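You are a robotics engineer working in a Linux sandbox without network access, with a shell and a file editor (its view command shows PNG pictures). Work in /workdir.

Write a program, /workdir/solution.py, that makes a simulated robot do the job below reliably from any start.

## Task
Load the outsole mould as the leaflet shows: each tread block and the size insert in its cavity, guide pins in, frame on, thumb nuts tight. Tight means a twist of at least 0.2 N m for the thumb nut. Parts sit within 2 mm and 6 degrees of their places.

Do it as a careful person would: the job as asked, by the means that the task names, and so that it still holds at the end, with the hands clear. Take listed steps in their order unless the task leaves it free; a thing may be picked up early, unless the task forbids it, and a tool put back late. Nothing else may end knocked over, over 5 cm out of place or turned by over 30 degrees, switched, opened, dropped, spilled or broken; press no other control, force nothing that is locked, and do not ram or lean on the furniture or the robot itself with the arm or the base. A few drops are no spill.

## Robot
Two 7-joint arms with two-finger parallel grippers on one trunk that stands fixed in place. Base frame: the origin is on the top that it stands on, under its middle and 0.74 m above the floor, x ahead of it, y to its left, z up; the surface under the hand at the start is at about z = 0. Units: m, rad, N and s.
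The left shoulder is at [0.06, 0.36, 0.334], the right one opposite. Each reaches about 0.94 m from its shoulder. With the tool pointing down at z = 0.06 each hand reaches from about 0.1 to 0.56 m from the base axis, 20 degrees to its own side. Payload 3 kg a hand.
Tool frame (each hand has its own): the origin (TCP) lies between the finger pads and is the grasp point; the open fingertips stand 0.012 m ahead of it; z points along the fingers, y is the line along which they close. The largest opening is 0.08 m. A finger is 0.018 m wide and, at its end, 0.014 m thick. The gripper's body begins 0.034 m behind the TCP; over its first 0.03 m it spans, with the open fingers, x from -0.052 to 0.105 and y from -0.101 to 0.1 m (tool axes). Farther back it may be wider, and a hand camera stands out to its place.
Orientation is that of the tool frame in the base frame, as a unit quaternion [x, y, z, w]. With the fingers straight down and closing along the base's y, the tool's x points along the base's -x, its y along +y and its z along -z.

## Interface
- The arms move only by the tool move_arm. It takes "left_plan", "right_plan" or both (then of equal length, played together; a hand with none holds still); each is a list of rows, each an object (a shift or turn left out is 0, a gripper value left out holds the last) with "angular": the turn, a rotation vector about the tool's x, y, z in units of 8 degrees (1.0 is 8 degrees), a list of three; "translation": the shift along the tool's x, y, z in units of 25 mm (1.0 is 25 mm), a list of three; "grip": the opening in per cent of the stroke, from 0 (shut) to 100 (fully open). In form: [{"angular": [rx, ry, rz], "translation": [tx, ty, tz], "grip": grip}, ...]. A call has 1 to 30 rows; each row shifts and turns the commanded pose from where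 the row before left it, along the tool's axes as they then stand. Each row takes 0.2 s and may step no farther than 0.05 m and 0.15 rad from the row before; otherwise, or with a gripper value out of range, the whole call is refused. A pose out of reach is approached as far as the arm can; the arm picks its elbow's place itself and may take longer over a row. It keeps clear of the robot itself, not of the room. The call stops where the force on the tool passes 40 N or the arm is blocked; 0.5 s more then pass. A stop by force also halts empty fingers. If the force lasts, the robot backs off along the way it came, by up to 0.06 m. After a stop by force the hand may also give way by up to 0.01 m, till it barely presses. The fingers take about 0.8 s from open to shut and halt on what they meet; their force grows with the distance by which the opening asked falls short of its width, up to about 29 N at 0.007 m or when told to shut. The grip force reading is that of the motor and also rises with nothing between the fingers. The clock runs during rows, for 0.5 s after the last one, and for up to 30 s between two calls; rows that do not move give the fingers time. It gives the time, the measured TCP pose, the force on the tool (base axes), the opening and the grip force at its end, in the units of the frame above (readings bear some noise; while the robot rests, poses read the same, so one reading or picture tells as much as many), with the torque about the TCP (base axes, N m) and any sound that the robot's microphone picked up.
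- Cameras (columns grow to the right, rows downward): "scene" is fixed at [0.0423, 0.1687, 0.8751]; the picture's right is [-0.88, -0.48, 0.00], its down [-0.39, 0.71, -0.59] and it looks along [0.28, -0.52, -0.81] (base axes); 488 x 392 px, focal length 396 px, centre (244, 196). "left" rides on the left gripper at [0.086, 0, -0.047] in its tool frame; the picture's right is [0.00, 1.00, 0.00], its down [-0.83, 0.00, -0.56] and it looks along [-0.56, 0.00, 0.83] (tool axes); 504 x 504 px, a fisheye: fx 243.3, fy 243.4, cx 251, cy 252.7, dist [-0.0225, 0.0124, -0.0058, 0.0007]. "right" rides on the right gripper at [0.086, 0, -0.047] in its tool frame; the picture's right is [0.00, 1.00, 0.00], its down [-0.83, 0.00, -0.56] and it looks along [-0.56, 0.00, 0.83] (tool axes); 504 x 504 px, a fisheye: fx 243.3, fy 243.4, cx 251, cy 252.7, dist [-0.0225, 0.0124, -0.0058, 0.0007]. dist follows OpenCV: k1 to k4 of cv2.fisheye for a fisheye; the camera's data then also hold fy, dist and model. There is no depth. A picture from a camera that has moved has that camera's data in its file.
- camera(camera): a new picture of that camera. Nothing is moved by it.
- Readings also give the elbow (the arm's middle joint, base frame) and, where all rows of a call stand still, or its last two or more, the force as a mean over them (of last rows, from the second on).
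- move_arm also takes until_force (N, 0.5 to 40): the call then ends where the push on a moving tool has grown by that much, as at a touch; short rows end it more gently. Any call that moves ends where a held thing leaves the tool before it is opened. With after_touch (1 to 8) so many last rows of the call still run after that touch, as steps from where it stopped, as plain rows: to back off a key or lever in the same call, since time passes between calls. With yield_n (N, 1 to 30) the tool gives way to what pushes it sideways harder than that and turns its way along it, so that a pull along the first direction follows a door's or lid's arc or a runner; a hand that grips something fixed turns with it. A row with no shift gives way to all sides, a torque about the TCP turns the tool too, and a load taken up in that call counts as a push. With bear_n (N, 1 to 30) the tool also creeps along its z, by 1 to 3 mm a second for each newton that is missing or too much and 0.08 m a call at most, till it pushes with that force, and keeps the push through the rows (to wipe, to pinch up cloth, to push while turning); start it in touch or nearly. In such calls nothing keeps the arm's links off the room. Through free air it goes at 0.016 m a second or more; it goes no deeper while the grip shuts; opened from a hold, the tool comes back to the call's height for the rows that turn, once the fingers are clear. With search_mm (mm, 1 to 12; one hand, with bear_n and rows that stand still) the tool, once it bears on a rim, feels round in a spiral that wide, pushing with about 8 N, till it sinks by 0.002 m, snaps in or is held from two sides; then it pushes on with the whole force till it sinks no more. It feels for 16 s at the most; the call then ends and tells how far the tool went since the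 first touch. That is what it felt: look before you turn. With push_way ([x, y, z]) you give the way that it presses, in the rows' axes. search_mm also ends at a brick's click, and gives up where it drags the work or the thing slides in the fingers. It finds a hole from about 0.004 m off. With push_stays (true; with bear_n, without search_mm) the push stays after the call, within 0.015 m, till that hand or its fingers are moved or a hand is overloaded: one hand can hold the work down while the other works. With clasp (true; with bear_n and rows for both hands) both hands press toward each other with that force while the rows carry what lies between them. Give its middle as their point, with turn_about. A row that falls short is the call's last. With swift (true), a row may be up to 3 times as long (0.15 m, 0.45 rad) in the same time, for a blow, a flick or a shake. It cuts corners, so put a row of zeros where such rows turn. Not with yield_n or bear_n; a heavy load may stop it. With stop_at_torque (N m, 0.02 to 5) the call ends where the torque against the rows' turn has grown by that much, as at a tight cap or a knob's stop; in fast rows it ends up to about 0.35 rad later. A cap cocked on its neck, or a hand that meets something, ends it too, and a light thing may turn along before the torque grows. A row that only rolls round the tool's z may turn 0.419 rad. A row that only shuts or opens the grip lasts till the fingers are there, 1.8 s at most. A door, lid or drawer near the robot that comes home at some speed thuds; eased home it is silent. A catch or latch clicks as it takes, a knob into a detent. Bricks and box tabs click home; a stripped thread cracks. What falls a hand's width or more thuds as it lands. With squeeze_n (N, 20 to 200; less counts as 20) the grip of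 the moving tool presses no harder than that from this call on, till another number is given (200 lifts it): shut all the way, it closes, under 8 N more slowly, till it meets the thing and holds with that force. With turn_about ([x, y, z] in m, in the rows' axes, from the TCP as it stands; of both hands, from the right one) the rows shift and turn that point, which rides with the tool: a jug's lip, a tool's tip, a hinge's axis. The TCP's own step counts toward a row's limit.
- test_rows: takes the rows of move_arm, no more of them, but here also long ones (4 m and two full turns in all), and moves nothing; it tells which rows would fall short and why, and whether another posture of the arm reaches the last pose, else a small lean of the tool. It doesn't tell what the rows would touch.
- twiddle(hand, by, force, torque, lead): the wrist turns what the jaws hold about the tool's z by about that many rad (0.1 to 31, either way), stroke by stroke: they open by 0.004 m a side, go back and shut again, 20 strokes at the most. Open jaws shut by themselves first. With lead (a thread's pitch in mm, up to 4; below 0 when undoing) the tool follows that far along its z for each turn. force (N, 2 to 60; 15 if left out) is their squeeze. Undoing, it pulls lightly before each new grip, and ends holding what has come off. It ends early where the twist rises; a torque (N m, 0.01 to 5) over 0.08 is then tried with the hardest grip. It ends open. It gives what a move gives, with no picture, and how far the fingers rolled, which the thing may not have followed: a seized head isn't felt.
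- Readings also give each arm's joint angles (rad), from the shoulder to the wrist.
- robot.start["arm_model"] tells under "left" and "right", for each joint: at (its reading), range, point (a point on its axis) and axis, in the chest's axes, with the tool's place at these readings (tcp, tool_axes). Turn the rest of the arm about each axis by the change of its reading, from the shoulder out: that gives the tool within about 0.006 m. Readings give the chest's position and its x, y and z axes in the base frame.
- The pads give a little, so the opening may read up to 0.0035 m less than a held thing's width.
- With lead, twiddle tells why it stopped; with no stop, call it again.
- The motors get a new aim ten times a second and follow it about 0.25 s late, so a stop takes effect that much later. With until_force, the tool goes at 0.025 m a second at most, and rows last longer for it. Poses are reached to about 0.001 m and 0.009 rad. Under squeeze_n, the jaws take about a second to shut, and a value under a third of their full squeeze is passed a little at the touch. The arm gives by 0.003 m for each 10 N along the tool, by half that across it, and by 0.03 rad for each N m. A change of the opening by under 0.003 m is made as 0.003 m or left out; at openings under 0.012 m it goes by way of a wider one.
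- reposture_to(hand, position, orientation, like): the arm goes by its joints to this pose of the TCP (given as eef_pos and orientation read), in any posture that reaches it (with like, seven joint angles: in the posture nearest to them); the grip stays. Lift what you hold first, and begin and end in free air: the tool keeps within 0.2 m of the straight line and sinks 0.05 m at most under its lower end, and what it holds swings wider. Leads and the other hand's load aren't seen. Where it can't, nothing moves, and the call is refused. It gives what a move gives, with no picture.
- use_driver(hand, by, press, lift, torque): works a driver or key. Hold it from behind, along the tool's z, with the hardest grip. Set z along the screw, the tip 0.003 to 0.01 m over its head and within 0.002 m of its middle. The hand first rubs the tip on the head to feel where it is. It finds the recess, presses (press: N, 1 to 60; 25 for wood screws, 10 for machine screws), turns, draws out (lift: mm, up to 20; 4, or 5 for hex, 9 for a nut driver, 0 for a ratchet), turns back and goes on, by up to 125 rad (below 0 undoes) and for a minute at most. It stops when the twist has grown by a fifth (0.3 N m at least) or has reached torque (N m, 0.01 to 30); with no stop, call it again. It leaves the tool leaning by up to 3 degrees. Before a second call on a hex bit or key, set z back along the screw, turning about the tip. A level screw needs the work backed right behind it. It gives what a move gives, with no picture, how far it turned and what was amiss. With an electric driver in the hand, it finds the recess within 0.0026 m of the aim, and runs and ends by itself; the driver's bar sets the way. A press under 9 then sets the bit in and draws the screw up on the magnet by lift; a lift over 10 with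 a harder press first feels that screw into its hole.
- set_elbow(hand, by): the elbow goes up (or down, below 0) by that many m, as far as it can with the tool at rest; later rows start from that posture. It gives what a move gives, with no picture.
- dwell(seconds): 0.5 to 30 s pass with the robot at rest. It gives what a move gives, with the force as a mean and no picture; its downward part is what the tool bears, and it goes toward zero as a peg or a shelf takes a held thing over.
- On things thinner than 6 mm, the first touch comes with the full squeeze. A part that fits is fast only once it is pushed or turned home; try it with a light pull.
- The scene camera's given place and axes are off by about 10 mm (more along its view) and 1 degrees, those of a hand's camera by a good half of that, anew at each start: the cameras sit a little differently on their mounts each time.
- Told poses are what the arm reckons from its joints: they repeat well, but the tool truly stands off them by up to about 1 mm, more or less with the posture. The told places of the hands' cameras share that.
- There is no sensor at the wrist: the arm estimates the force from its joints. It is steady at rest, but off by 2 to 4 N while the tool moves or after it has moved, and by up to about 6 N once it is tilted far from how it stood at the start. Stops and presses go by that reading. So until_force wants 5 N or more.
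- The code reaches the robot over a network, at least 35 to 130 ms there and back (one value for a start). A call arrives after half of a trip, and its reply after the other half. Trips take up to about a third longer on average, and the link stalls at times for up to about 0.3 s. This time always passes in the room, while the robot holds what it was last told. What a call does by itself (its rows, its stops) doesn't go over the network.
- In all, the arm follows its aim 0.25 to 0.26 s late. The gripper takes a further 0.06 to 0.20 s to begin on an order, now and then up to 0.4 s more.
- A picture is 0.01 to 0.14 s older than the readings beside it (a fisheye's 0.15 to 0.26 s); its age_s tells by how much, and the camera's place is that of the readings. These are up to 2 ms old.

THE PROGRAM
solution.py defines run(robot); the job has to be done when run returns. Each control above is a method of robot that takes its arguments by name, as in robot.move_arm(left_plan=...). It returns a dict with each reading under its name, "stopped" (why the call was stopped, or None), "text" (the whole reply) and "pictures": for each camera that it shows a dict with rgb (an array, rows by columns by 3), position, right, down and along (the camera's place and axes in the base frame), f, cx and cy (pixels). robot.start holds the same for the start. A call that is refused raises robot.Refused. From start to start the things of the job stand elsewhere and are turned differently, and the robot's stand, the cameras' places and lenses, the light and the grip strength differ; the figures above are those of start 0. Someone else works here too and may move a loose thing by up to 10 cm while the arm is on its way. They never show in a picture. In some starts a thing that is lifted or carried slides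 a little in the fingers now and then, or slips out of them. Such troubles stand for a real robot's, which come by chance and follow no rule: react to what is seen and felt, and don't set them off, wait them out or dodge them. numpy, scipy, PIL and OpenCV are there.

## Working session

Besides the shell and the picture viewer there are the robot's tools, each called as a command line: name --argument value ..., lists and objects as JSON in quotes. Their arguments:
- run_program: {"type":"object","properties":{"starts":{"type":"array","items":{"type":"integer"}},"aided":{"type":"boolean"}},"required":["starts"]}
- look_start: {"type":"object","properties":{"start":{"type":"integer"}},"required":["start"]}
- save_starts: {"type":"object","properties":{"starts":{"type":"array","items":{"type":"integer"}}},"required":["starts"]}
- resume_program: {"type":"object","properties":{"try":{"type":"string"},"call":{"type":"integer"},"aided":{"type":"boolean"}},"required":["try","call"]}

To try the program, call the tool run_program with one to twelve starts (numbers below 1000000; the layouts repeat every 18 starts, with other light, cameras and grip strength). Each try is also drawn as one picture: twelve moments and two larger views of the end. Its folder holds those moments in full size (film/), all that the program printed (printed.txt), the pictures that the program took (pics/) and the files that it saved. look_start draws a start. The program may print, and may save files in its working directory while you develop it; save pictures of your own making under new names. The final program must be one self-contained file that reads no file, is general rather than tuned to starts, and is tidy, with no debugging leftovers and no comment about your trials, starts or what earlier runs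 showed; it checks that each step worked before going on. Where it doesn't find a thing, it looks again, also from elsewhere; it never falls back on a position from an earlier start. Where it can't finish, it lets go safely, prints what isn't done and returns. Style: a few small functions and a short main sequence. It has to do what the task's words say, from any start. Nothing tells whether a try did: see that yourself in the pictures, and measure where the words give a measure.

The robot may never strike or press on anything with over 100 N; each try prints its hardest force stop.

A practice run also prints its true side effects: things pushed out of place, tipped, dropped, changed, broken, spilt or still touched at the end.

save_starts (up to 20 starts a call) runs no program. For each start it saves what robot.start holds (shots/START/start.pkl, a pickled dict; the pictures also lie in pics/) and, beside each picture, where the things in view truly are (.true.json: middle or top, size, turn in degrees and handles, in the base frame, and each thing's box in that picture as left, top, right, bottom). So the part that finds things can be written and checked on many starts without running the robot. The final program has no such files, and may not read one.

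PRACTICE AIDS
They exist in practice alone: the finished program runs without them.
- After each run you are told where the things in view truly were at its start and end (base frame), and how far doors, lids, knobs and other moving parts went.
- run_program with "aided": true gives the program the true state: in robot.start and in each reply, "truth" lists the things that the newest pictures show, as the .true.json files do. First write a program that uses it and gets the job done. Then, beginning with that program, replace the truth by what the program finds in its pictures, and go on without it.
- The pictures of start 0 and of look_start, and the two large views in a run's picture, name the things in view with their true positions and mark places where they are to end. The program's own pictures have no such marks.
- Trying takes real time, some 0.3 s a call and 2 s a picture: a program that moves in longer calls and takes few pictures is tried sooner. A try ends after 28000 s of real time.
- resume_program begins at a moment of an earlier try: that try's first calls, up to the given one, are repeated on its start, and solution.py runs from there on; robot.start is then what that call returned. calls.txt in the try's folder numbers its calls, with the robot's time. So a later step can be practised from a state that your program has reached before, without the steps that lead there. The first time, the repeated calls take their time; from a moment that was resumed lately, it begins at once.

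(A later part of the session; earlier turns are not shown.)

run_program --starts '[150,151,152,153,154,155,156,157,158,159,160,161]'

```text
start 150: the program ran to its end; ended at 1450 s after 848 calls; force stops 0; side effects: none; picture: runs/040_start150/film.png
truly, at the start (base frame, m): orange tread block middle [0.14, -0.155, 0.01], turned -48.0 degrees; black tread block middle [0.3, -0.269, 0.01], turned 18.0 degrees; grey tread block middle [0.384, -0.359, 0.01], turned -33.0 degrees; grey tread block middle [0.133, -0.252, 0.01], turned -176.0 degrees; black tread block middle [0.206, 0.199, 0.01], turned 140.0 degrees; black tread block middle [0.328, 0.194, 0.01], turned -94.0 degrees; orange tread block middle [0.086, -0.008, 0.01], turned -16.0 degrees; grey tread block middle [0.2, -0.272, 0.01], turned 46.0 degrees; black tread block middle [0.202, 0.279, 0.01], turned -76.0 degrees; black tread block middle [0.62, 0.214, 0.01], turned 42.0 degrees; orange tread block middle [0.031, -0.24, 0.01], turned -41.0 degrees; brass size insert middle [0.131, 0.056, 0.008], turned 114.0 degrees; blue mould frame middle [0.418, -0.05, 0.016], turned -90.0 degrees; guide pin middle [0.468, 0.242, 0.027], turned 90.0 degrees; guide pin middle [0.468, -0.342, 0.027], turned 90.0 degrees; thumb nut middle [0.238, 0.194, 0.009], turned 173.0 degrees
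truly, at the end (base frame, m): orange tread block middle [0.25, -0.164, 0.024], turned -90.0 degrees; black tread block middle [0.225, -0.133, 0.024], turned -90.0 degrees; grey tread block middle [0.267, -0.132, 0.024], turned -90.0 degrees; grey tread block middle [0.223, -0.098, 0.024], turned -90.0 degrees; black tread block middle [0.267, -0.099, 0.024], turned -90.0 degrees; black tread block middle [0.224, -0.06, 0.024], turned -90.0 degrees; orange tread block middle [0.263, -0.061, 0.024], turned -90.0 degrees; grey tread block middle [0.228, 0.02, 0.024], turned -90.0 degrees; black tread block middle [0.26, 0.019, 0.024], turned -90.0 degrees; black tread block middle [0.227, 0.057, 0.024], turned -91.0 degrees; orange tread block middle [0.261, 0.058, 0.024], turned -90.0 degrees; brass size insert middle [0.242, -0.02, 0.022], turned -90.0 degrees; blue mould frame middle [0.245, -0.051, 0.024], turned -90.0 degrees; guide pin middle [0.296, 0.08, 0.026], turned -130.0 degrees; guide pin middle [0.195, -0.185, 0.026], turned 33.0 degrees; thumb nut middle [0.301, -0.045, 0.037], turned 89.0 degrees
size insert: it is not between the fingers
far heel block: it does not go in
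far heel block: it does not go in
far breast block: it does not go in
near ball block: the left arm falls short
far front block: it does not go in
Not done: nothing

start 151: the program ran to its end; ended at 1374 s after 702 calls; force stops 2, the hardest at 40 N; side effects: none; picture: runs/040_start151/film.png
truly, at the start (base frame, m): orange tread block middle [0.515, -0.381, 0.01], turned 149.0 degrees; black tread block middle [0.364, -0.346, 0.01], turned 133.0 degrees; grey tread block middle [0.228, -0.333, 0.01], turned -101.0 degrees; grey tread block middle [0.053, -0.133, 0.01], turned 60.0 degrees; black tread block middle [0.305, 0.236, 0.01], turned -86.0 degrees; black tread block middle [0.228, 0.167, 0.01], turned -150.0 degrees; orange tread block middle [0.131, 0.225, 0.01], turned -114.0 degrees; grey tread block middle [0.294, -0.375, 0.01], turned 98.0 degrees; black tread block middle [0.091, 0.054, 0.01], turned -54.0 degrees; black tread block middle [0.394, 0.271, 0.01], turned -60.0 degrees; orange tread block middle [0.292, -0.267, 0.01], turned 163.0 degrees; brass size insert middle [0.103, -0.04, 0.008], turned 131.0 degrees; blue mould frame middle [0.412, -0.049, 0.016], turned -91.0 degrees; guide pin middle [0.468, 0.242, 0.027], turned 90.0 degrees; guide pin middle [0.468, -0.342, 0.027], turned 90.0 degrees; thumb nut middle [0.388, 0.154, 0.009], turned 173.0 degrees
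truly, at the end (base frame, m): orange tread block middle [0.25, -0.164, 0.024], turned -90.0 degrees; black tread block middle [0.225, -0.133, 0.024], turned -90.0 degrees; grey tread block middle [0.267, -0.132, 0.024], turned -90.0 degrees; grey tread block middle [0.224, -0.098, 0.024], turned -90.0 degrees; black tread block middle [0.267, -0.099, 0.024], turned -90.0 degrees; black tread block middle [0.224, -0.06, 0.024], turned -90.0 degrees; orange tread block middle [0.264, -0.06, 0.024], turned -90.0 degrees; grey tread block middle [0.228, 0.02, 0.024], turned -90.0 degrees; black tread block middle [0.26, 0.019, 0.024], turned -90.0 degrees; black tread block middle [0.227, 0.057, 0.024], turned -90.0 degrees; orange tread block middle [0.261, 0.057, 0.024], turned -90.0 degrees; brass size insert middle [0.242, -0.02, 0.022], turned -90.0 degrees; blue mould frame middle [0.246, -0.05, 0.024], turned -90.0 degrees; guide pin middle [0.296, 0.08, 0.026], turned -129.0 degrees; guide pin middle [0.195, -0.185, 0.026], turned 29.0 degrees; thumb nut middle [0.189, -0.005, 0.045], turned 64.0 degrees
size insert: it is not where it was seen
near thumb nut: stopped in row 2 (right hand): the force on the tool passed its limit at 40 N (the readings are from after the stop); the commanded pose is now the measured one
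near thumb nut: it is not to be seen
near thumb nut: it is not to be seen
Stopped: the near thumb nut could not be loaded.
Not done: near thumb nut

start 152: the program ran to its end; ended at 1332 s after 705 calls; force stops 0; side effects: none; picture: runs/040_start152/film.png
truly, at the start (base frame, m): orange tread block middle [0.107, -0.041, 0.01], turned 26.0 degrees; black tread block middle [0.591, -0.377, 0.01], turned 104.0 degrees; grey tread block middle [0.112, -0.162, 0.01], turned -172.0 degrees; grey tread block middle [0.35, -0.391, 0.01], turned 174.0 degrees; black tread block middle [0.277, 0.247, 0.01], turned 17.0 degrees; black tread block middle [0.203, 0.155, 0.01], turned -83.0 degrees; orange tread block middle [0.57, 0.251, 0.01], turned 175.0 degrees; grey tread block middle [0.449, -0.429, 0.01], turned -128.0 degrees; black tread block middle [0.097, 0.038, 0.01], turned -67.0 degrees; black tread block middle [0.023, 0.162, 0.01], turned 130.0 degrees; orange tread block middle [0.333, -0.256, 0.01], turned -109.0 degrees; brass size insert middle [0.359, 0.277, 0.008], turned 19.0 degrees; blue mould frame middle [0.418, -0.05, 0.016], turned -90.0 degrees; guide pin middle [0.468, 0.242, 0.027], turned 90.0 degrees; guide pin middle [0.468, -0.342, 0.027], turned 90.0 degrees; thumb nut middle [0.206, 0.125, 0.01], turned 146.0 degrees
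truly, at the end (base frame, m): orange tread block middle [0.249, -0.164, 0.024], turned -90.0 degrees; black tread block middle [0.225, -0.134, 0.024], turned -90.0 degrees; grey tread block middle [0.267, -0.132, 0.024], turned -90.0 degrees; grey tread block middle [0.224, -0.097, 0.024], turned -90.0 degrees; black tread block middle [0.268, -0.099, 0.024], turned -90.0 degrees; black tread block middle [0.225, -0.06, 0.024], turned -90.0 degrees; orange tread block middle [0.263, -0.06, 0.024], turned -90.0 degrees; grey tread block middle [0.228, 0.02, 0.024], turned -90.0 degrees; black tread block middle [0.26, 0.02, 0.024], turned -90.0 degrees; black tread block middle [0.227, 0.057, 0.024], turned -90.0 degrees; orange tread block middle [0.261, 0.058, 0.024], turned -90.0 degrees; brass size insert middle [0.242, -0.02, 0.022], turned -90.0 degrees; blue mould frame middle [0.245, -0.05, 0.024], turned -90.0 degrees; guide pin middle [0.296, 0.08, 0.026], turned -135.0 degrees; guide pin middle [0.195, -0.185, 0.026], turned 33.0 degrees; thumb nut middle [0.189, -0.005, 0.037], turned -89.0 degrees
size insert: it slipped out of the right hand
frame: it slipped out of the right hand
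near thumb nut: it does not take the thread
near thumb nut: it is not where it was seen
Not done: nothing

start 153: the program ran to its end; ended at 1442 s after 736 calls; force stops 0; side effects: none; picture: runs/040_start153/film.png
truly, at the start (base frame, m): orange tread block middle [0.589, -0.321, 0.01], turned -52.0 degrees; black tread block middle [0.348, -0.257, 0.01], turned 17.0 degrees; grey tread block middle [0.098, -0.075, 0.01], turned -87.0 degrees; grey tread block middle [0.066, -0.18, 0.01], turned 29.0 degrees; black tread block middle [0.277, 0.169, 0.01], turned -89.0 degrees; black tread block middle [0.565, 0.259, 0.01], turned 44.0 degrees; orange tread block middle [0.475, 0.292, 0.01], turned 50.0 degrees; grey tread block middle [0.14, -0.243, 0.01], turned -17.0 degrees; black tread block middle [0.09, 0.123, 0.01], turned 73.0 degrees; black tread block middle [0.394, 0.284, 0.01], turned -137.0 degrees; orange tread block middle [0.327, -0.326, 0.01], turned -21.0 degrees; brass size insert middle [0.205, 0.234, 0.008], turned -74.0 degrees; blue mould frame middle [0.418, -0.05, 0.016], turned -90.0 degrees; guide pin middle [0.468, 0.242, 0.027], turned 90.0 degrees; guide pin middle [0.468, -0.342, 0.027], turned 90.0 degrees; thumb nut middle [0.183, 0.168, 0.009], turned -145.0 degrees
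truly, at the end (base frame, m): orange tread block middle [0.25, -0.164, 0.024], turned -90.0 degrees; black tread block middle [0.225, -0.133, 0.024], turned -90.0 degrees; grey tread block middle [0.267, -0.132, 0.024], turned -90.0 degrees; grey tread block middle [0.223, -0.098, 0.024], turned -90.0 degrees; black tread block middle [0.268, -0.099, 0.024], turned -90.0 degrees; black tread block middle [0.225, -0.06, 0.024], turned -90.0 degrees; orange tread block middle [0.264, -0.061, 0.024], turned -90.0 degrees; grey tread block middle [0.229, 0.02, 0.024], turned -90.0 degrees; black tread block middle [0.261, 0.019, 0.024], turned -90.0 degrees; black tread block middle [0.226, 0.056, 0.024], turned -90.0 degrees; orange tread block middle [0.261, 0.058, 0.024], turned -91.0 degrees; brass size insert middle [0.242, -0.02, 0.022], turned -90.0 degrees; blue mould frame middle [0.418, -0.05, 0.016], turned -90.0 degrees; guide pin middle [0.335, 0.25, 0.023], turned -38.0 degrees; guide pin middle [0.296, 0.08, 0.026], turned -70.0 degrees; thumb nut middle [0.183, 0.168, 0.009], turned -145.0 degrees
near waist block: it does not go in
near waist block: it does not go in
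heel guide pin: it slipped out of the right hand
heel guide pin: it is not where it was seen
toe guide pin: it is not to be seen
Stopped: the toe guide pin could not be loaded.
Not done: toe guide pin, frame, far thumb nut, near thumb nut

start 154: the program ran to its end; ended at 1211 s after 685 calls; force stops 0; side effects: none; picture: runs/040_start154/film.png
truly, at the start (base frame, m): orange tread block middle [0.364, -0.491, 0.01], turned -169.0 degrees; black tread block middle [0.388, -0.61, 0.01], turned -93.0 degrees; grey tread block middle [0.297, -0.458, 0.01], turned 145.0 degrees; grey tread block middle [0.59, -0.518, 0.01], turned -17.0 degrees; black tread block middle [0.082, 0.106, 0.01], turned -146.0 degrees; black tread block middle [0.259, -0.034, 0.01], turned 50.0 degrees; orange tread block middle [0.18, 0.032, 0.01], turned 17.0 degrees; black tread block middle [0.081, -0.184, 0.01], turned -56.0 degrees; black tread block middle [0.33, 0.066, 0.01], turned -18.0 degrees; orange tread block middle [0.117, -0.481, 0.01], turned 119.0 degrees; brass size insert middle [0.101, -0.085, 0.008], turned -97.0 degrees; blue mould frame middle [0.407, -0.245, 0.016], turned -90.0 degrees; guide pin middle [0.468, 0.042, 0.027], turned 90.0 degrees; guide pin middle [0.468, -0.542, 0.027], turned 90.0 degrees; thumb nut middle [0.395, 0.029, 0.009], turned -163.0 degrees; thumb nut middle [0.518, -0.589, 0.009], turned 156.0 degrees
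truly, at the end (base frame, m): orange tread block middle [0.25, -0.364, 0.024], turned -90.0 degrees; black tread block middle [0.225, -0.333, 0.024], turned -90.0 degrees; grey tread block middle [0.267, -0.332, 0.024], turned -90.0 degrees; grey tread block middle [0.223, -0.298, 0.024], turned -90.0 degrees; black tread block middle [0.268, -0.299, 0.024], turned -90.0 degrees; black tread block middle [0.224, -0.259, 0.024], turned -90.0 degrees; orange tread block middle [0.263, -0.261, 0.024], turned -90.0 degrees; grey tread block middle [0.229, -0.18, 0.024], turned -90.0 degrees; black tread block middle [0.261, -0.18, 0.024], turned -90.0 degrees; black tread block middle [0.227, -0.143, 0.024], turned -90.0 degrees; orange tread block middle [0.261, -0.142, 0.024], turned -90.0 degrees; brass size insert middle [0.242, -0.22, 0.022], turned -90.0 degrees; blue mould frame middle [0.246, -0.25, 0.024], turned -90.0 degrees; guide pin middle [0.296, -0.12, 0.026], turned -27.0 degrees; guide pin middle [0.195, -0.385, 0.026], turned 133.0 degrees; thumb nut middle [0.301, -0.245, 0.037], turned 125.0 degrees
far heel block: it is not where it was seen
far heel block: it is not where it was seen
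far thumb nut: it slipped out of the left hand
Not done: nothing

start 155: the program ran to its end; ended at 1492 s after 866 calls; force stops 0; side effects: none; picture: runs/040_start155/film.png
truly, at the start (base frame, m): orange tread block middle [0.399, -0.566, 0.01], turned -151.0 degrees; black tread block middle [0.389, -0.679, 0.01], turned 118.0 degrees; grey tread block middle [0.031, -0.576, 0.01], turned 179.0 degrees; grey tread block middle [0.169, -0.564, 0.01], turned -98.0 degrees; black tread block middle [0.211, -0.059, 0.01], turned -12.0 degrees; black tread block middle [0.207, -0.142, 0.01], turned -112.0 degrees; orange tread block middle [0.086, -0.227, 0.01], turned 13.0 degrees; grey tread block middle [0.219, -0.654, 0.01], turned -48.0 degrees; black tread block middle [0.292, -0.041, 0.01], turned -116.0 degrees; orange tread block middle [0.288, -0.587, 0.01], turned -79.0 degrees; brass size insert middle [0.564, -0.06, 0.008], turned 17.0 degrees; blue mould frame middle [0.418, -0.35, 0.016], turned -90.0 degrees; guide pin middle [0.468, -0.058, 0.027], turned 90.0 degrees; guide pin middle [0.468, -0.642, 0.027], turned 90.0 degrees; thumb nut middle [0.227, -0.245, 0.027], turned 42.0 degrees; thumb nut middle [0.191, -0.526, 0.009], turned -157.0 degrees
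truly, at the end (base frame, m): orange tread block middle [0.251, -0.463, 0.024], turned -90.0 degrees; black tread block middle [0.225, -0.434, 0.024], turned -90.0 degrees; grey tread block middle [0.267, -0.432, 0.024], turned -90.0 degrees; grey tread block middle [0.224, -0.397, 0.024], turned -90.0 degrees; black tread block middle [0.268, -0.399, 0.024], turned -90.0 degrees; black tread block middle [0.225, -0.36, 0.024], turned -90.0 degrees; orange tread block middle [0.264, -0.361, 0.024], turned -90.0 degrees; grey tread block middle [0.229, -0.279, 0.024], turned -90.0 degrees; black tread block middle [0.26, -0.28, 0.024], turned -90.0 degrees; black tread block middle [0.227, -0.243, 0.024], turned -89.0 degrees; orange tread block middle [0.261, -0.243, 0.024], turned -90.0 degrees; brass size insert middle [0.242, -0.32, 0.022], turned -90.0 degrees; blue mould frame middle [0.246, -0.351, 0.024], turned -90.0 degrees; guide pin middle [0.296, -0.22, 0.026], turned -33.0 degrees; guide pin middle [0.195, -0.485, 0.026], turned 130.0 degrees; thumb nut middle [0.301, -0.345, 0.037], turned -3.0 degrees
far waist block: the fingers have no room there
far waist block: the left arm falls short
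far waist block: the left arm falls short
Not done: nothing

start 156: the program ran to its end; ended at 1441 s after 886 calls; force stops 0; side effects: none; picture: runs/040_start156/film.png
truly, at the start (base frame, m): orange tread block middle [0.629, -0.624, 0.01], turned 51.0 degrees; black tread block middle [0.325, -0.609, 0.01], turned -145.0 degrees; grey tread block middle [0.093, -0.509, 0.01], turned -20.0 degrees; grey tread block middle [0.095, -0.595, 0.01], turned 171.0 degrees; black tread block middle [0.301, -0.112, 0.01], turned 66.0 degrees; black tread block middle [0.399, -0.056, 0.01], turned 80.0 degrees; orange tread block middle [0.273, 0.007, 0.01], turned -44.0 degrees; grey tread block middle [0.257, -0.603, 0.01], turned -85.0 degrees; black tread block middle [0.103, 0.042, 0.01], turned -111.0 degrees; black tread block middle [0.528, -0.038, 0.01], turned -84.0 degrees; orange tread block middle [0.185, -0.545, 0.01], turned -92.0 degrees; brass size insert middle [0.059, -0.158, 0.008], turned -25.0 degrees; blue mould frame middle [0.418, -0.3, 0.016], turned -90.0 degrees; guide pin middle [0.468, -0.008, 0.027], turned 90.0 degrees; guide pin middle [0.468, -0.592, 0.027], turned 90.0 degrees; thumb nut middle [0.419, -0.241, 0.009], turned -120.0 degrees
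truly, at the end (base frame, m): orange tread block middle [0.25, -0.414, 0.024], turned -90.0 degrees; black tread block middle [0.225, -0.384, 0.024], turned -90.0 degrees; grey tread block middle [0.267, -0.382, 0.024], turned -90.0 degrees; grey tread block middle [0.223, -0.348, 0.024], turned -90.0 degrees; black tread block middle [0.267, -0.349, 0.024], turned -90.0 degrees; black tread block middle [0.225, -0.31, 0.024], turned -90.0 degrees; orange tread block middle [0.264, -0.311, 0.024], turned -90.0 degrees; grey tread block middle [0.228, -0.23, 0.024], turned -90.0 degrees; black tread block middle [0.261, -0.231, 0.024], turned -90.0 degrees; black tread block middle [0.227, -0.193, 0.024], turned -90.0 degrees; orange tread block middle [0.261, -0.192, 0.024], turned -90.0 degrees; brass size insert middle [0.242, -0.27, 0.022], turned -90.0 degrees; blue mould frame middle [0.245, -0.301, 0.024], turned -90.0 degrees; guide pin middle [0.296, -0.17, 0.026], turned -28.0 degrees; guide pin middle [0.195, -0.435, 0.026], turned 110.0 degrees; thumb nut middle [0.301, -0.295, 0.037], turned -72.0 degrees
far breast block: it does not go in
near thumb nut: it is not where it was seen
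Not done: nothing

start 157: the program ran to its end; ended at 1106 s after 631 calls; force stops 1, the hardest at 40 N; side effects: none; picture: runs/040_start157/film.png
truly, at the start (base frame, m): orange tread block middle [0.371, -0.245, 0.01], turned -97.0 degrees; black tread block middle [0.335, -0.317, 0.01], turned -177.0 degrees; grey tread block middle [0.399, -0.339, 0.01], turned -17.0 degrees; grey tread block middle [0.221, -0.296, 0.01], turned 150.0 degrees; black tread block middle [0.216, 0.239, 0.01], turned 83.0 degrees; grey tread block middle [0.568, -0.38, 0.01], turned -111.0 degrees; black tread block middle [0.411, 0.173, 0.01], turned -78.0 degrees; black tread block middle [0.293, 0.159, 0.01], turned 10.0 degrees; brass size insert middle [0.241, 0.177, 0.008], turned 7.0 degrees; blue mould frame middle [0.418, -0.05, 0.016], turned -90.0 degrees; guide pin middle [0.468, 0.242, 0.027], turned 90.0 degrees; guide pin middle [0.468, -0.342, 0.027], turned 90.0 degrees; thumb nut middle [0.323, 0.168, 0.009], turned -119.0 degrees; thumb nut middle [0.55, -0.312, 0.009], turned 97.0 degrees; card tube middle [0.335, -0.483, 0.08], turned 90.0 degrees; leaflet middle [0.597, -0.05, 0.133], turned -90.0 degrees
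truly, at the end (base frame, m): orange tread block middle [0.251, -0.164, 0.024], turned -90.0 degrees; black tread block middle [0.225, -0.134, 0.024], turned -90.0 degrees; grey tread block middle [0.267, -0.132, 0.024], turned -90.0 degrees; grey tread block middle [0.224, -0.098, 0.024], turned -90.0 degrees; black tread block middle [0.268, -0.099, 0.024], turned -90.0 degrees; black tread block middle [0.225, -0.06, 0.024], turned -90.0 degrees; orange tread block middle [0.264, -0.061, 0.024], turned -90.0 degrees; grey tread block middle [0.229, 0.02, 0.024], turned -90.0 degrees; black tread block middle [0.26, 0.019, 0.024], turned -90.0 degrees; black tread block middle [0.227, 0.057, 0.024], turned -90.0 degrees; orange tread block middle [0.26, 0.058, 0.024], turned -90.0 degrees; brass size insert middle [0.242, -0.02, 0.022], turned -90.0 degrees; blue mould frame middle [0.245, -0.05, 0.024], turned -90.0 degrees; guide pin middle [0.296, 0.08, 0.026], turned -130.0 degrees; guide pin middle [0.195, -0.185, 0.026], turned 28.0 degrees; thumb nut middle [0.301, -0.045, 0.037], turned -28.0 degrees
size insert: it slipped out of the right hand
near waist block: it slipped out of the right hand
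near waist block: it does not go in
Not done: nothing

start 158: the program ran to its end; ended at 1375 s after 803 calls; force stops 0; side effects: none; picture: runs/040_start158/film.png
truly, at the start (base frame, m): orange tread block middle [0.589, -0.705, 0.01], turned -120.0 degrees; black tread block middle [0.143, -0.511, 0.01], turned 171.0 degrees; grey tread block middle [0.354, -0.651, 0.01], turned -121.0 degrees; grey tread block middle [0.356, -0.578, 0.01], turned 134.0 degrees; black tread block middle [0.261, -0.059, 0.01], turned -176.0 degrees; black tread block middle [0.111, -0.014, 0.01], turned -101.0 degrees; orange tread block middle [0.176, -0.079, 0.01], turned -176.0 degrees; grey tread block middle [0.54, -0.614, 0.01], turned 145.0 degrees; black tread block middle [0.288, -0.126, 0.01], turned 96.0 degrees; black tread block middle [0.358, -0.116, 0.01], turned 148.0 degrees; orange tread block middle [0.111, -0.66, 0.01], turned 115.0 degrees; brass size insert middle [0.126, -0.139, 0.008], turned 5.0 degrees; blue mould frame middle [0.418, -0.35, 0.016], turned -90.0 degrees; guide pin middle [0.468, -0.058, 0.027], turned 90.0 degrees; guide pin middle [0.468, -0.642, 0.027], turned 90.0 degrees; thumb nut middle [0.392, -0.158, 0.009], turned -20.0 degrees
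truly, at the end (base frame, m): orange tread block middle [0.25, -0.464, 0.024], turned -90.0 degrees; black tread block middle [0.225, -0.433, 0.024], turned -90.0 degrees; grey tread block middle [0.267, -0.432, 0.024], turned -89.0 degrees; grey tread block middle [0.224, -0.398, 0.024], turned -90.0 degrees; black tread block middle [0.268, -0.398, 0.024], turned -90.0 degrees; black tread block middle [0.225, -0.36, 0.024], turned -90.0 degrees; orange tread block middle [0.264, -0.36, 0.024], turned -90.0 degrees; grey tread block middle [0.229, -0.279, 0.024], turned -90.0 degrees; black tread block middle [0.261, -0.28, 0.024], turned -90.0 degrees; black tread block middle [0.228, -0.243, 0.024], turned -90.0 degrees; orange tread block middle [0.261, -0.242, 0.024], turned -90.0 degrees; brass size insert middle [0.242, -0.32, 0.022], turned -90.0 degrees; blue mould frame middle [0.246, -0.35, 0.024], turned -90.0 degrees; guide pin middle [0.296, -0.22, 0.026], turned -31.0 degrees; guide pin middle [0.195, -0.485, 0.026], turned 110.0 degrees; thumb nut middle [0.301, -0.345, 0.037], turned -139.0 degrees
far breast block: it is not where it was seen
Not done: nothing

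start 159: the program ran to its end; ended at 718 s after 360 calls; force stops 2, the hardest at 40 N; side effects: pair ticket red is still touched; picture: runs/040_start159/film.png
truly, at the start (base frame, m): orange tread block middle [0.482, -0.555, 0.01], turned -98.0 degrees; black tread block middle [0.133, -0.533, 0.01], turned 2.0 degrees; grey tread block middle [0.129, -0.46, 0.01], turned 18.0 degrees; grey tread block middle [0.288, -0.474, 0.01], turned -158.0 degrees; black tread block middle [0.154, -0.235, 0.01], turned 137.0 degrees; black tread block middle [0.303, 0.031, 0.01], turned 23.0 degrees; orange tread block middle [0.063, 0.129, 0.01], turned -10.0 degrees; grey tread block middle [0.388, -0.542, 0.01], turned 16.0 degrees; black tread block middle [0.182, 0.085, 0.01], turned -96.0 degrees; black tread block middle [0.404, -0.002, 0.01], turned -166.0 degrees; orange tread block middle [0.335, -0.408, 0.01], turned 1.0 degrees; brass size insert middle [0.056, -0.141, 0.008], turned 45.0 degrees; blue mould frame middle [0.412, -0.202, 0.016], turned -90.0 degrees; guide pin middle [0.468, 0.092, 0.027], turned 90.0 degrees; guide pin middle [0.468, -0.492, 0.027], turned 90.0 degrees; thumb nut middle [0.275, 0.098, 0.009], turned 141.0 degrees
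truly, at the end (base frame, m): orange tread block middle [0.482, -0.555, 0.01], turned -98.0 degrees; black tread block middle [0.155, -0.542, 0.01], turned 9.0 degrees; grey tread block middle [0.267, -0.282, 0.024], turned -90.0 degrees; grey tread block middle [0.223, -0.248, 0.024], turned -90.0 degrees; black tread block middle [0.268, -0.248, 0.024], turned -90.0 degrees; black tread block middle [0.224, -0.21, 0.024], turned -90.0 degrees; orange tread block middle [0.264, -0.211, 0.024], turned -90.0 degrees; grey tread block middle [0.228, -0.13, 0.024], turned -90.0 degrees; black tread block middle [0.261, -0.131, 0.024], turned -90.0 degrees; black tread block middle [0.228, -0.093, 0.024], turned -90.0 degrees; orange tread block middle [0.261, -0.092, 0.024], turned -90.0 degrees; brass size insert middle [0.242, -0.17, 0.022], turned -90.0 degrees; blue mould frame middle [0.412, -0.202, 0.016], turned -90.0 degrees; guide pin middle [0.468, -0.492, 0.027], turned 90.0 degrees; thumb nut middle [0.277, -0.51, 0.009], turned 120.0 degrees; green ticket middle [0.142, -0.63, 0.039], turned -90.0 degrees
size insert: it slipped out of the left hand
near ball block: it is not where it was seen
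near front block: the right arm finds no way
near front block: it is not to be seen
near front block: it is not to be seen
Stopped: the near front block could not be loaded.
Not done: near front block, toe block, heel guide pin, toe guide pin, frame, far thumb nut, near thumb nut

start 160: the program ran to its end; ended at 1182 s after 669 calls; force stops 0; side effects: none; picture: runs/040_start160/film.png
truly, at the start (base frame, m): orange tread block middle [0.118, -0.076, 0.01], turned -71.0 degrees; black tread block middle [0.308, -0.413, 0.01], turned 68.0 degrees; grey tread block middle [0.048, -0.141, 0.01], turned -81.0 degrees; grey tread block middle [0.295, -0.34, 0.01], turned 150.0 degrees; black tread block middle [0.211, 0.177, 0.01], turned -152.0 degrees; black tread block middle [0.368, 0.172, 0.01], turned -171.0 degrees; orange tread block middle [0.296, 0.205, 0.01], turned -23.0 degrees; grey tread block middle [0.36, -0.262, 0.01], turned -70.0 degrees; black tread block middle [0.009, 0.11, 0.01], turned 85.0 degrees; black tread block middle [0.431, 0.298, 0.01], turned -154.0 degrees; orange tread block middle [0.204, -0.346, 0.01], turned 134.0 degrees; brass size insert middle [0.526, 0.304, 0.008], turned 122.0 degrees; blue mould frame middle [0.418, -0.05, 0.016], turned -90.0 degrees; guide pin middle [0.468, 0.242, 0.027], turned 90.0 degrees; guide pin middle [0.468, -0.342, 0.027], turned 90.0 degrees; thumb nut middle [0.339, -0.078, 0.013], turned -90.0 degrees
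truly, at the end (base frame, m): orange tread block middle [0.25, -0.164, 0.024], turned -90.0 degrees; black tread block middle [0.225, -0.134, 0.024], turned -90.0 degrees; grey tread block middle [0.267, -0.132, 0.024], turned -90.0 degrees; grey tread block middle [0.223, -0.098, 0.024], turned -90.0 degrees; black tread block middle [0.267, -0.099, 0.024], turned -90.0 degrees; black tread block middle [0.224, -0.06, 0.024], turned -90.0 degrees; orange tread block middle [0.263, -0.061, 0.024], turned -90.0 degrees; grey tread block middle [0.228, 0.02, 0.024], turned -90.0 degrees; black tread block middle [0.26, 0.019, 0.024], turned -90.0 degrees; black tread block middle [0.227, 0.057, 0.024], turned -90.0 degrees; orange tread block middle [0.26, 0.058, 0.024], turned -90.0 degrees; brass size insert middle [0.242, -0.02, 0.022], turned -90.0 degrees; blue mould frame middle [0.245, -0.05, 0.024], turned -90.0 degrees; guide pin middle [0.296, 0.08, 0.026], turned 25.0 degrees; guide pin middle [0.195, -0.185, 0.026], turned 34.0 degrees; thumb nut middle [0.189, -0.005, 0.037], turned 110.0 degrees
size insert: it is not between the fingers
near front block: it slipped out of the left hand
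heel guide pin: it slipped out of the right hand
Not done: nothing

start 161: the program ran to its end; ended at 2022 s after 985 calls; force stops 0; side effects: none; picture: runs/040_start161/film.png
truly, at the start (base frame, m): orange tread block middle [0.07, -0.6, 0.01], turned 161.0 degrees; black tread block middle [0.246, -0.569, 0.01], turned -42.0 degrees; grey tread block middle [0.37, -0.586, 0.01], turned 36.0 degrees; grey tread block middle [0.297, -0.701, 0.01], turned -159.0 degrees; black tread block middle [0.1, -0.098, 0.01], turned -48.0 degrees; black tread block middle [0.303, -0.136, 0.01], turned -115.0 degrees; orange tread block middle [0.216, -0.046, 0.01], turned 105.0 degrees; grey tread block middle [0.069, -0.519, 0.01], turned 15.0 degrees; black tread block middle [0.554, -0.076, 0.01], turned 135.0 degrees; black tread block middle [0.625, -0.021, 0.01], turned -74.0 degrees; orange tread block middle [0.366, -0.659, 0.01], turned -117.0 degrees; brass size insert middle [0.321, -0.06, 0.008], turned -27.0 degrees; blue mould frame middle [0.418, -0.35, 0.016], turned -90.0 degrees; guide pin middle [0.468, -0.058, 0.027], turned 90.0 degrees; guide pin middle [0.468, -0.642, 0.027], turned 90.0 degrees; thumb nut middle [0.392, -0.157, 0.009], turned 59.0 degrees
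truly, at the end (base frame, m): orange tread block middle [0.249, -0.464, 0.024], turned -90.0 degrees; black tread block middle [0.225, -0.434, 0.024], turned -90.0 degrees; grey tread block middle [0.267, -0.432, 0.024], turned -90.0 degrees; grey tread block middle [0.224, -0.398, 0.024], turned -90.0 degrees; black tread block middle [0.267, -0.398, 0.024], turned -90.0 degrees; black tread block middle [0.225, -0.36, 0.024], turned -90.0 degrees; orange tread block middle [0.263, -0.36, 0.024], turned -90.0 degrees; grey tread block middle [0.228, -0.28, 0.024], turned -90.0 degrees; black tread block middle [0.26, -0.28, 0.024], turned -90.0 degrees; black tread block middle [0.227, -0.243, 0.024], turned -90.0 degrees; orange tread block middle [0.26, -0.242, 0.024], turned -90.0 degrees; brass size insert middle [0.242, -0.32, 0.022], turned -90.0 degrees; blue mould frame middle [0.245, -0.35, 0.024], turned -90.0 degrees; guide pin middle [0.296, -0.22, 0.026], turned 9.0 degrees; guide pin middle [0.195, -0.485, 0.026], turned 150.0 degrees; thumb nut middle [0.301, -0.345, 0.037], turned -164.0 degrees
size insert: it is not where it was seen
size insert: it is not where it was seen
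toe block: it does not go in
frame: it slipped out of the left hand
frame: it is not to be seen
frame: it is not where it was seen
Not done: nothing
```

```bash
cd /workdir; ls runs/040_start159 runs/040_start159/pics | head -30; tail -25 runs/040_start159/calls.txt | cut -c1-260
```

```text
runs/040_start159:
calls.txt
film
film.png
pics
printed.txt
solution.py

runs/040_start159/pics:
000_left.json
000_left.png
000_right.json
000_right.png
000_scene.json
000_scene.png
006_right.json
006_right.png
009_right.json
009_right.png
011_right.json
011_right.png
014_right.json
014_right.png
016_right.json
016_right.png
021_left.json
021_left.png
024_left.json
024_left.png
027_left.json
336 610.5 s reposture_to
337 613.0 s reposture_to
338 613.0 s camera
339 614.3 s move_arm
340 615.2 s move_arm
341 617.4 s move_arm
342 618.7 s move_arm
343 619.9 s move_arm
344 621.0 s move_arm
345 623.1 s move_arm
346 646.2 s move_arm
347 648.3 s reposture_to
348 652.1 s reposture_to
349 657.3 s reposture_to
350 659.9 s reposture_to
351 662.0 s reposture_to
352 663.1 s move_arm
353 663.2 s camera
354 664.9 s move_arm
355 666.8 s move_arm
356 668.0 s move_arm
357 669.1 s move_arm
358 685.8 s move_arm
359 687.1 s move_arm
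360 718.4 s move_arm
```

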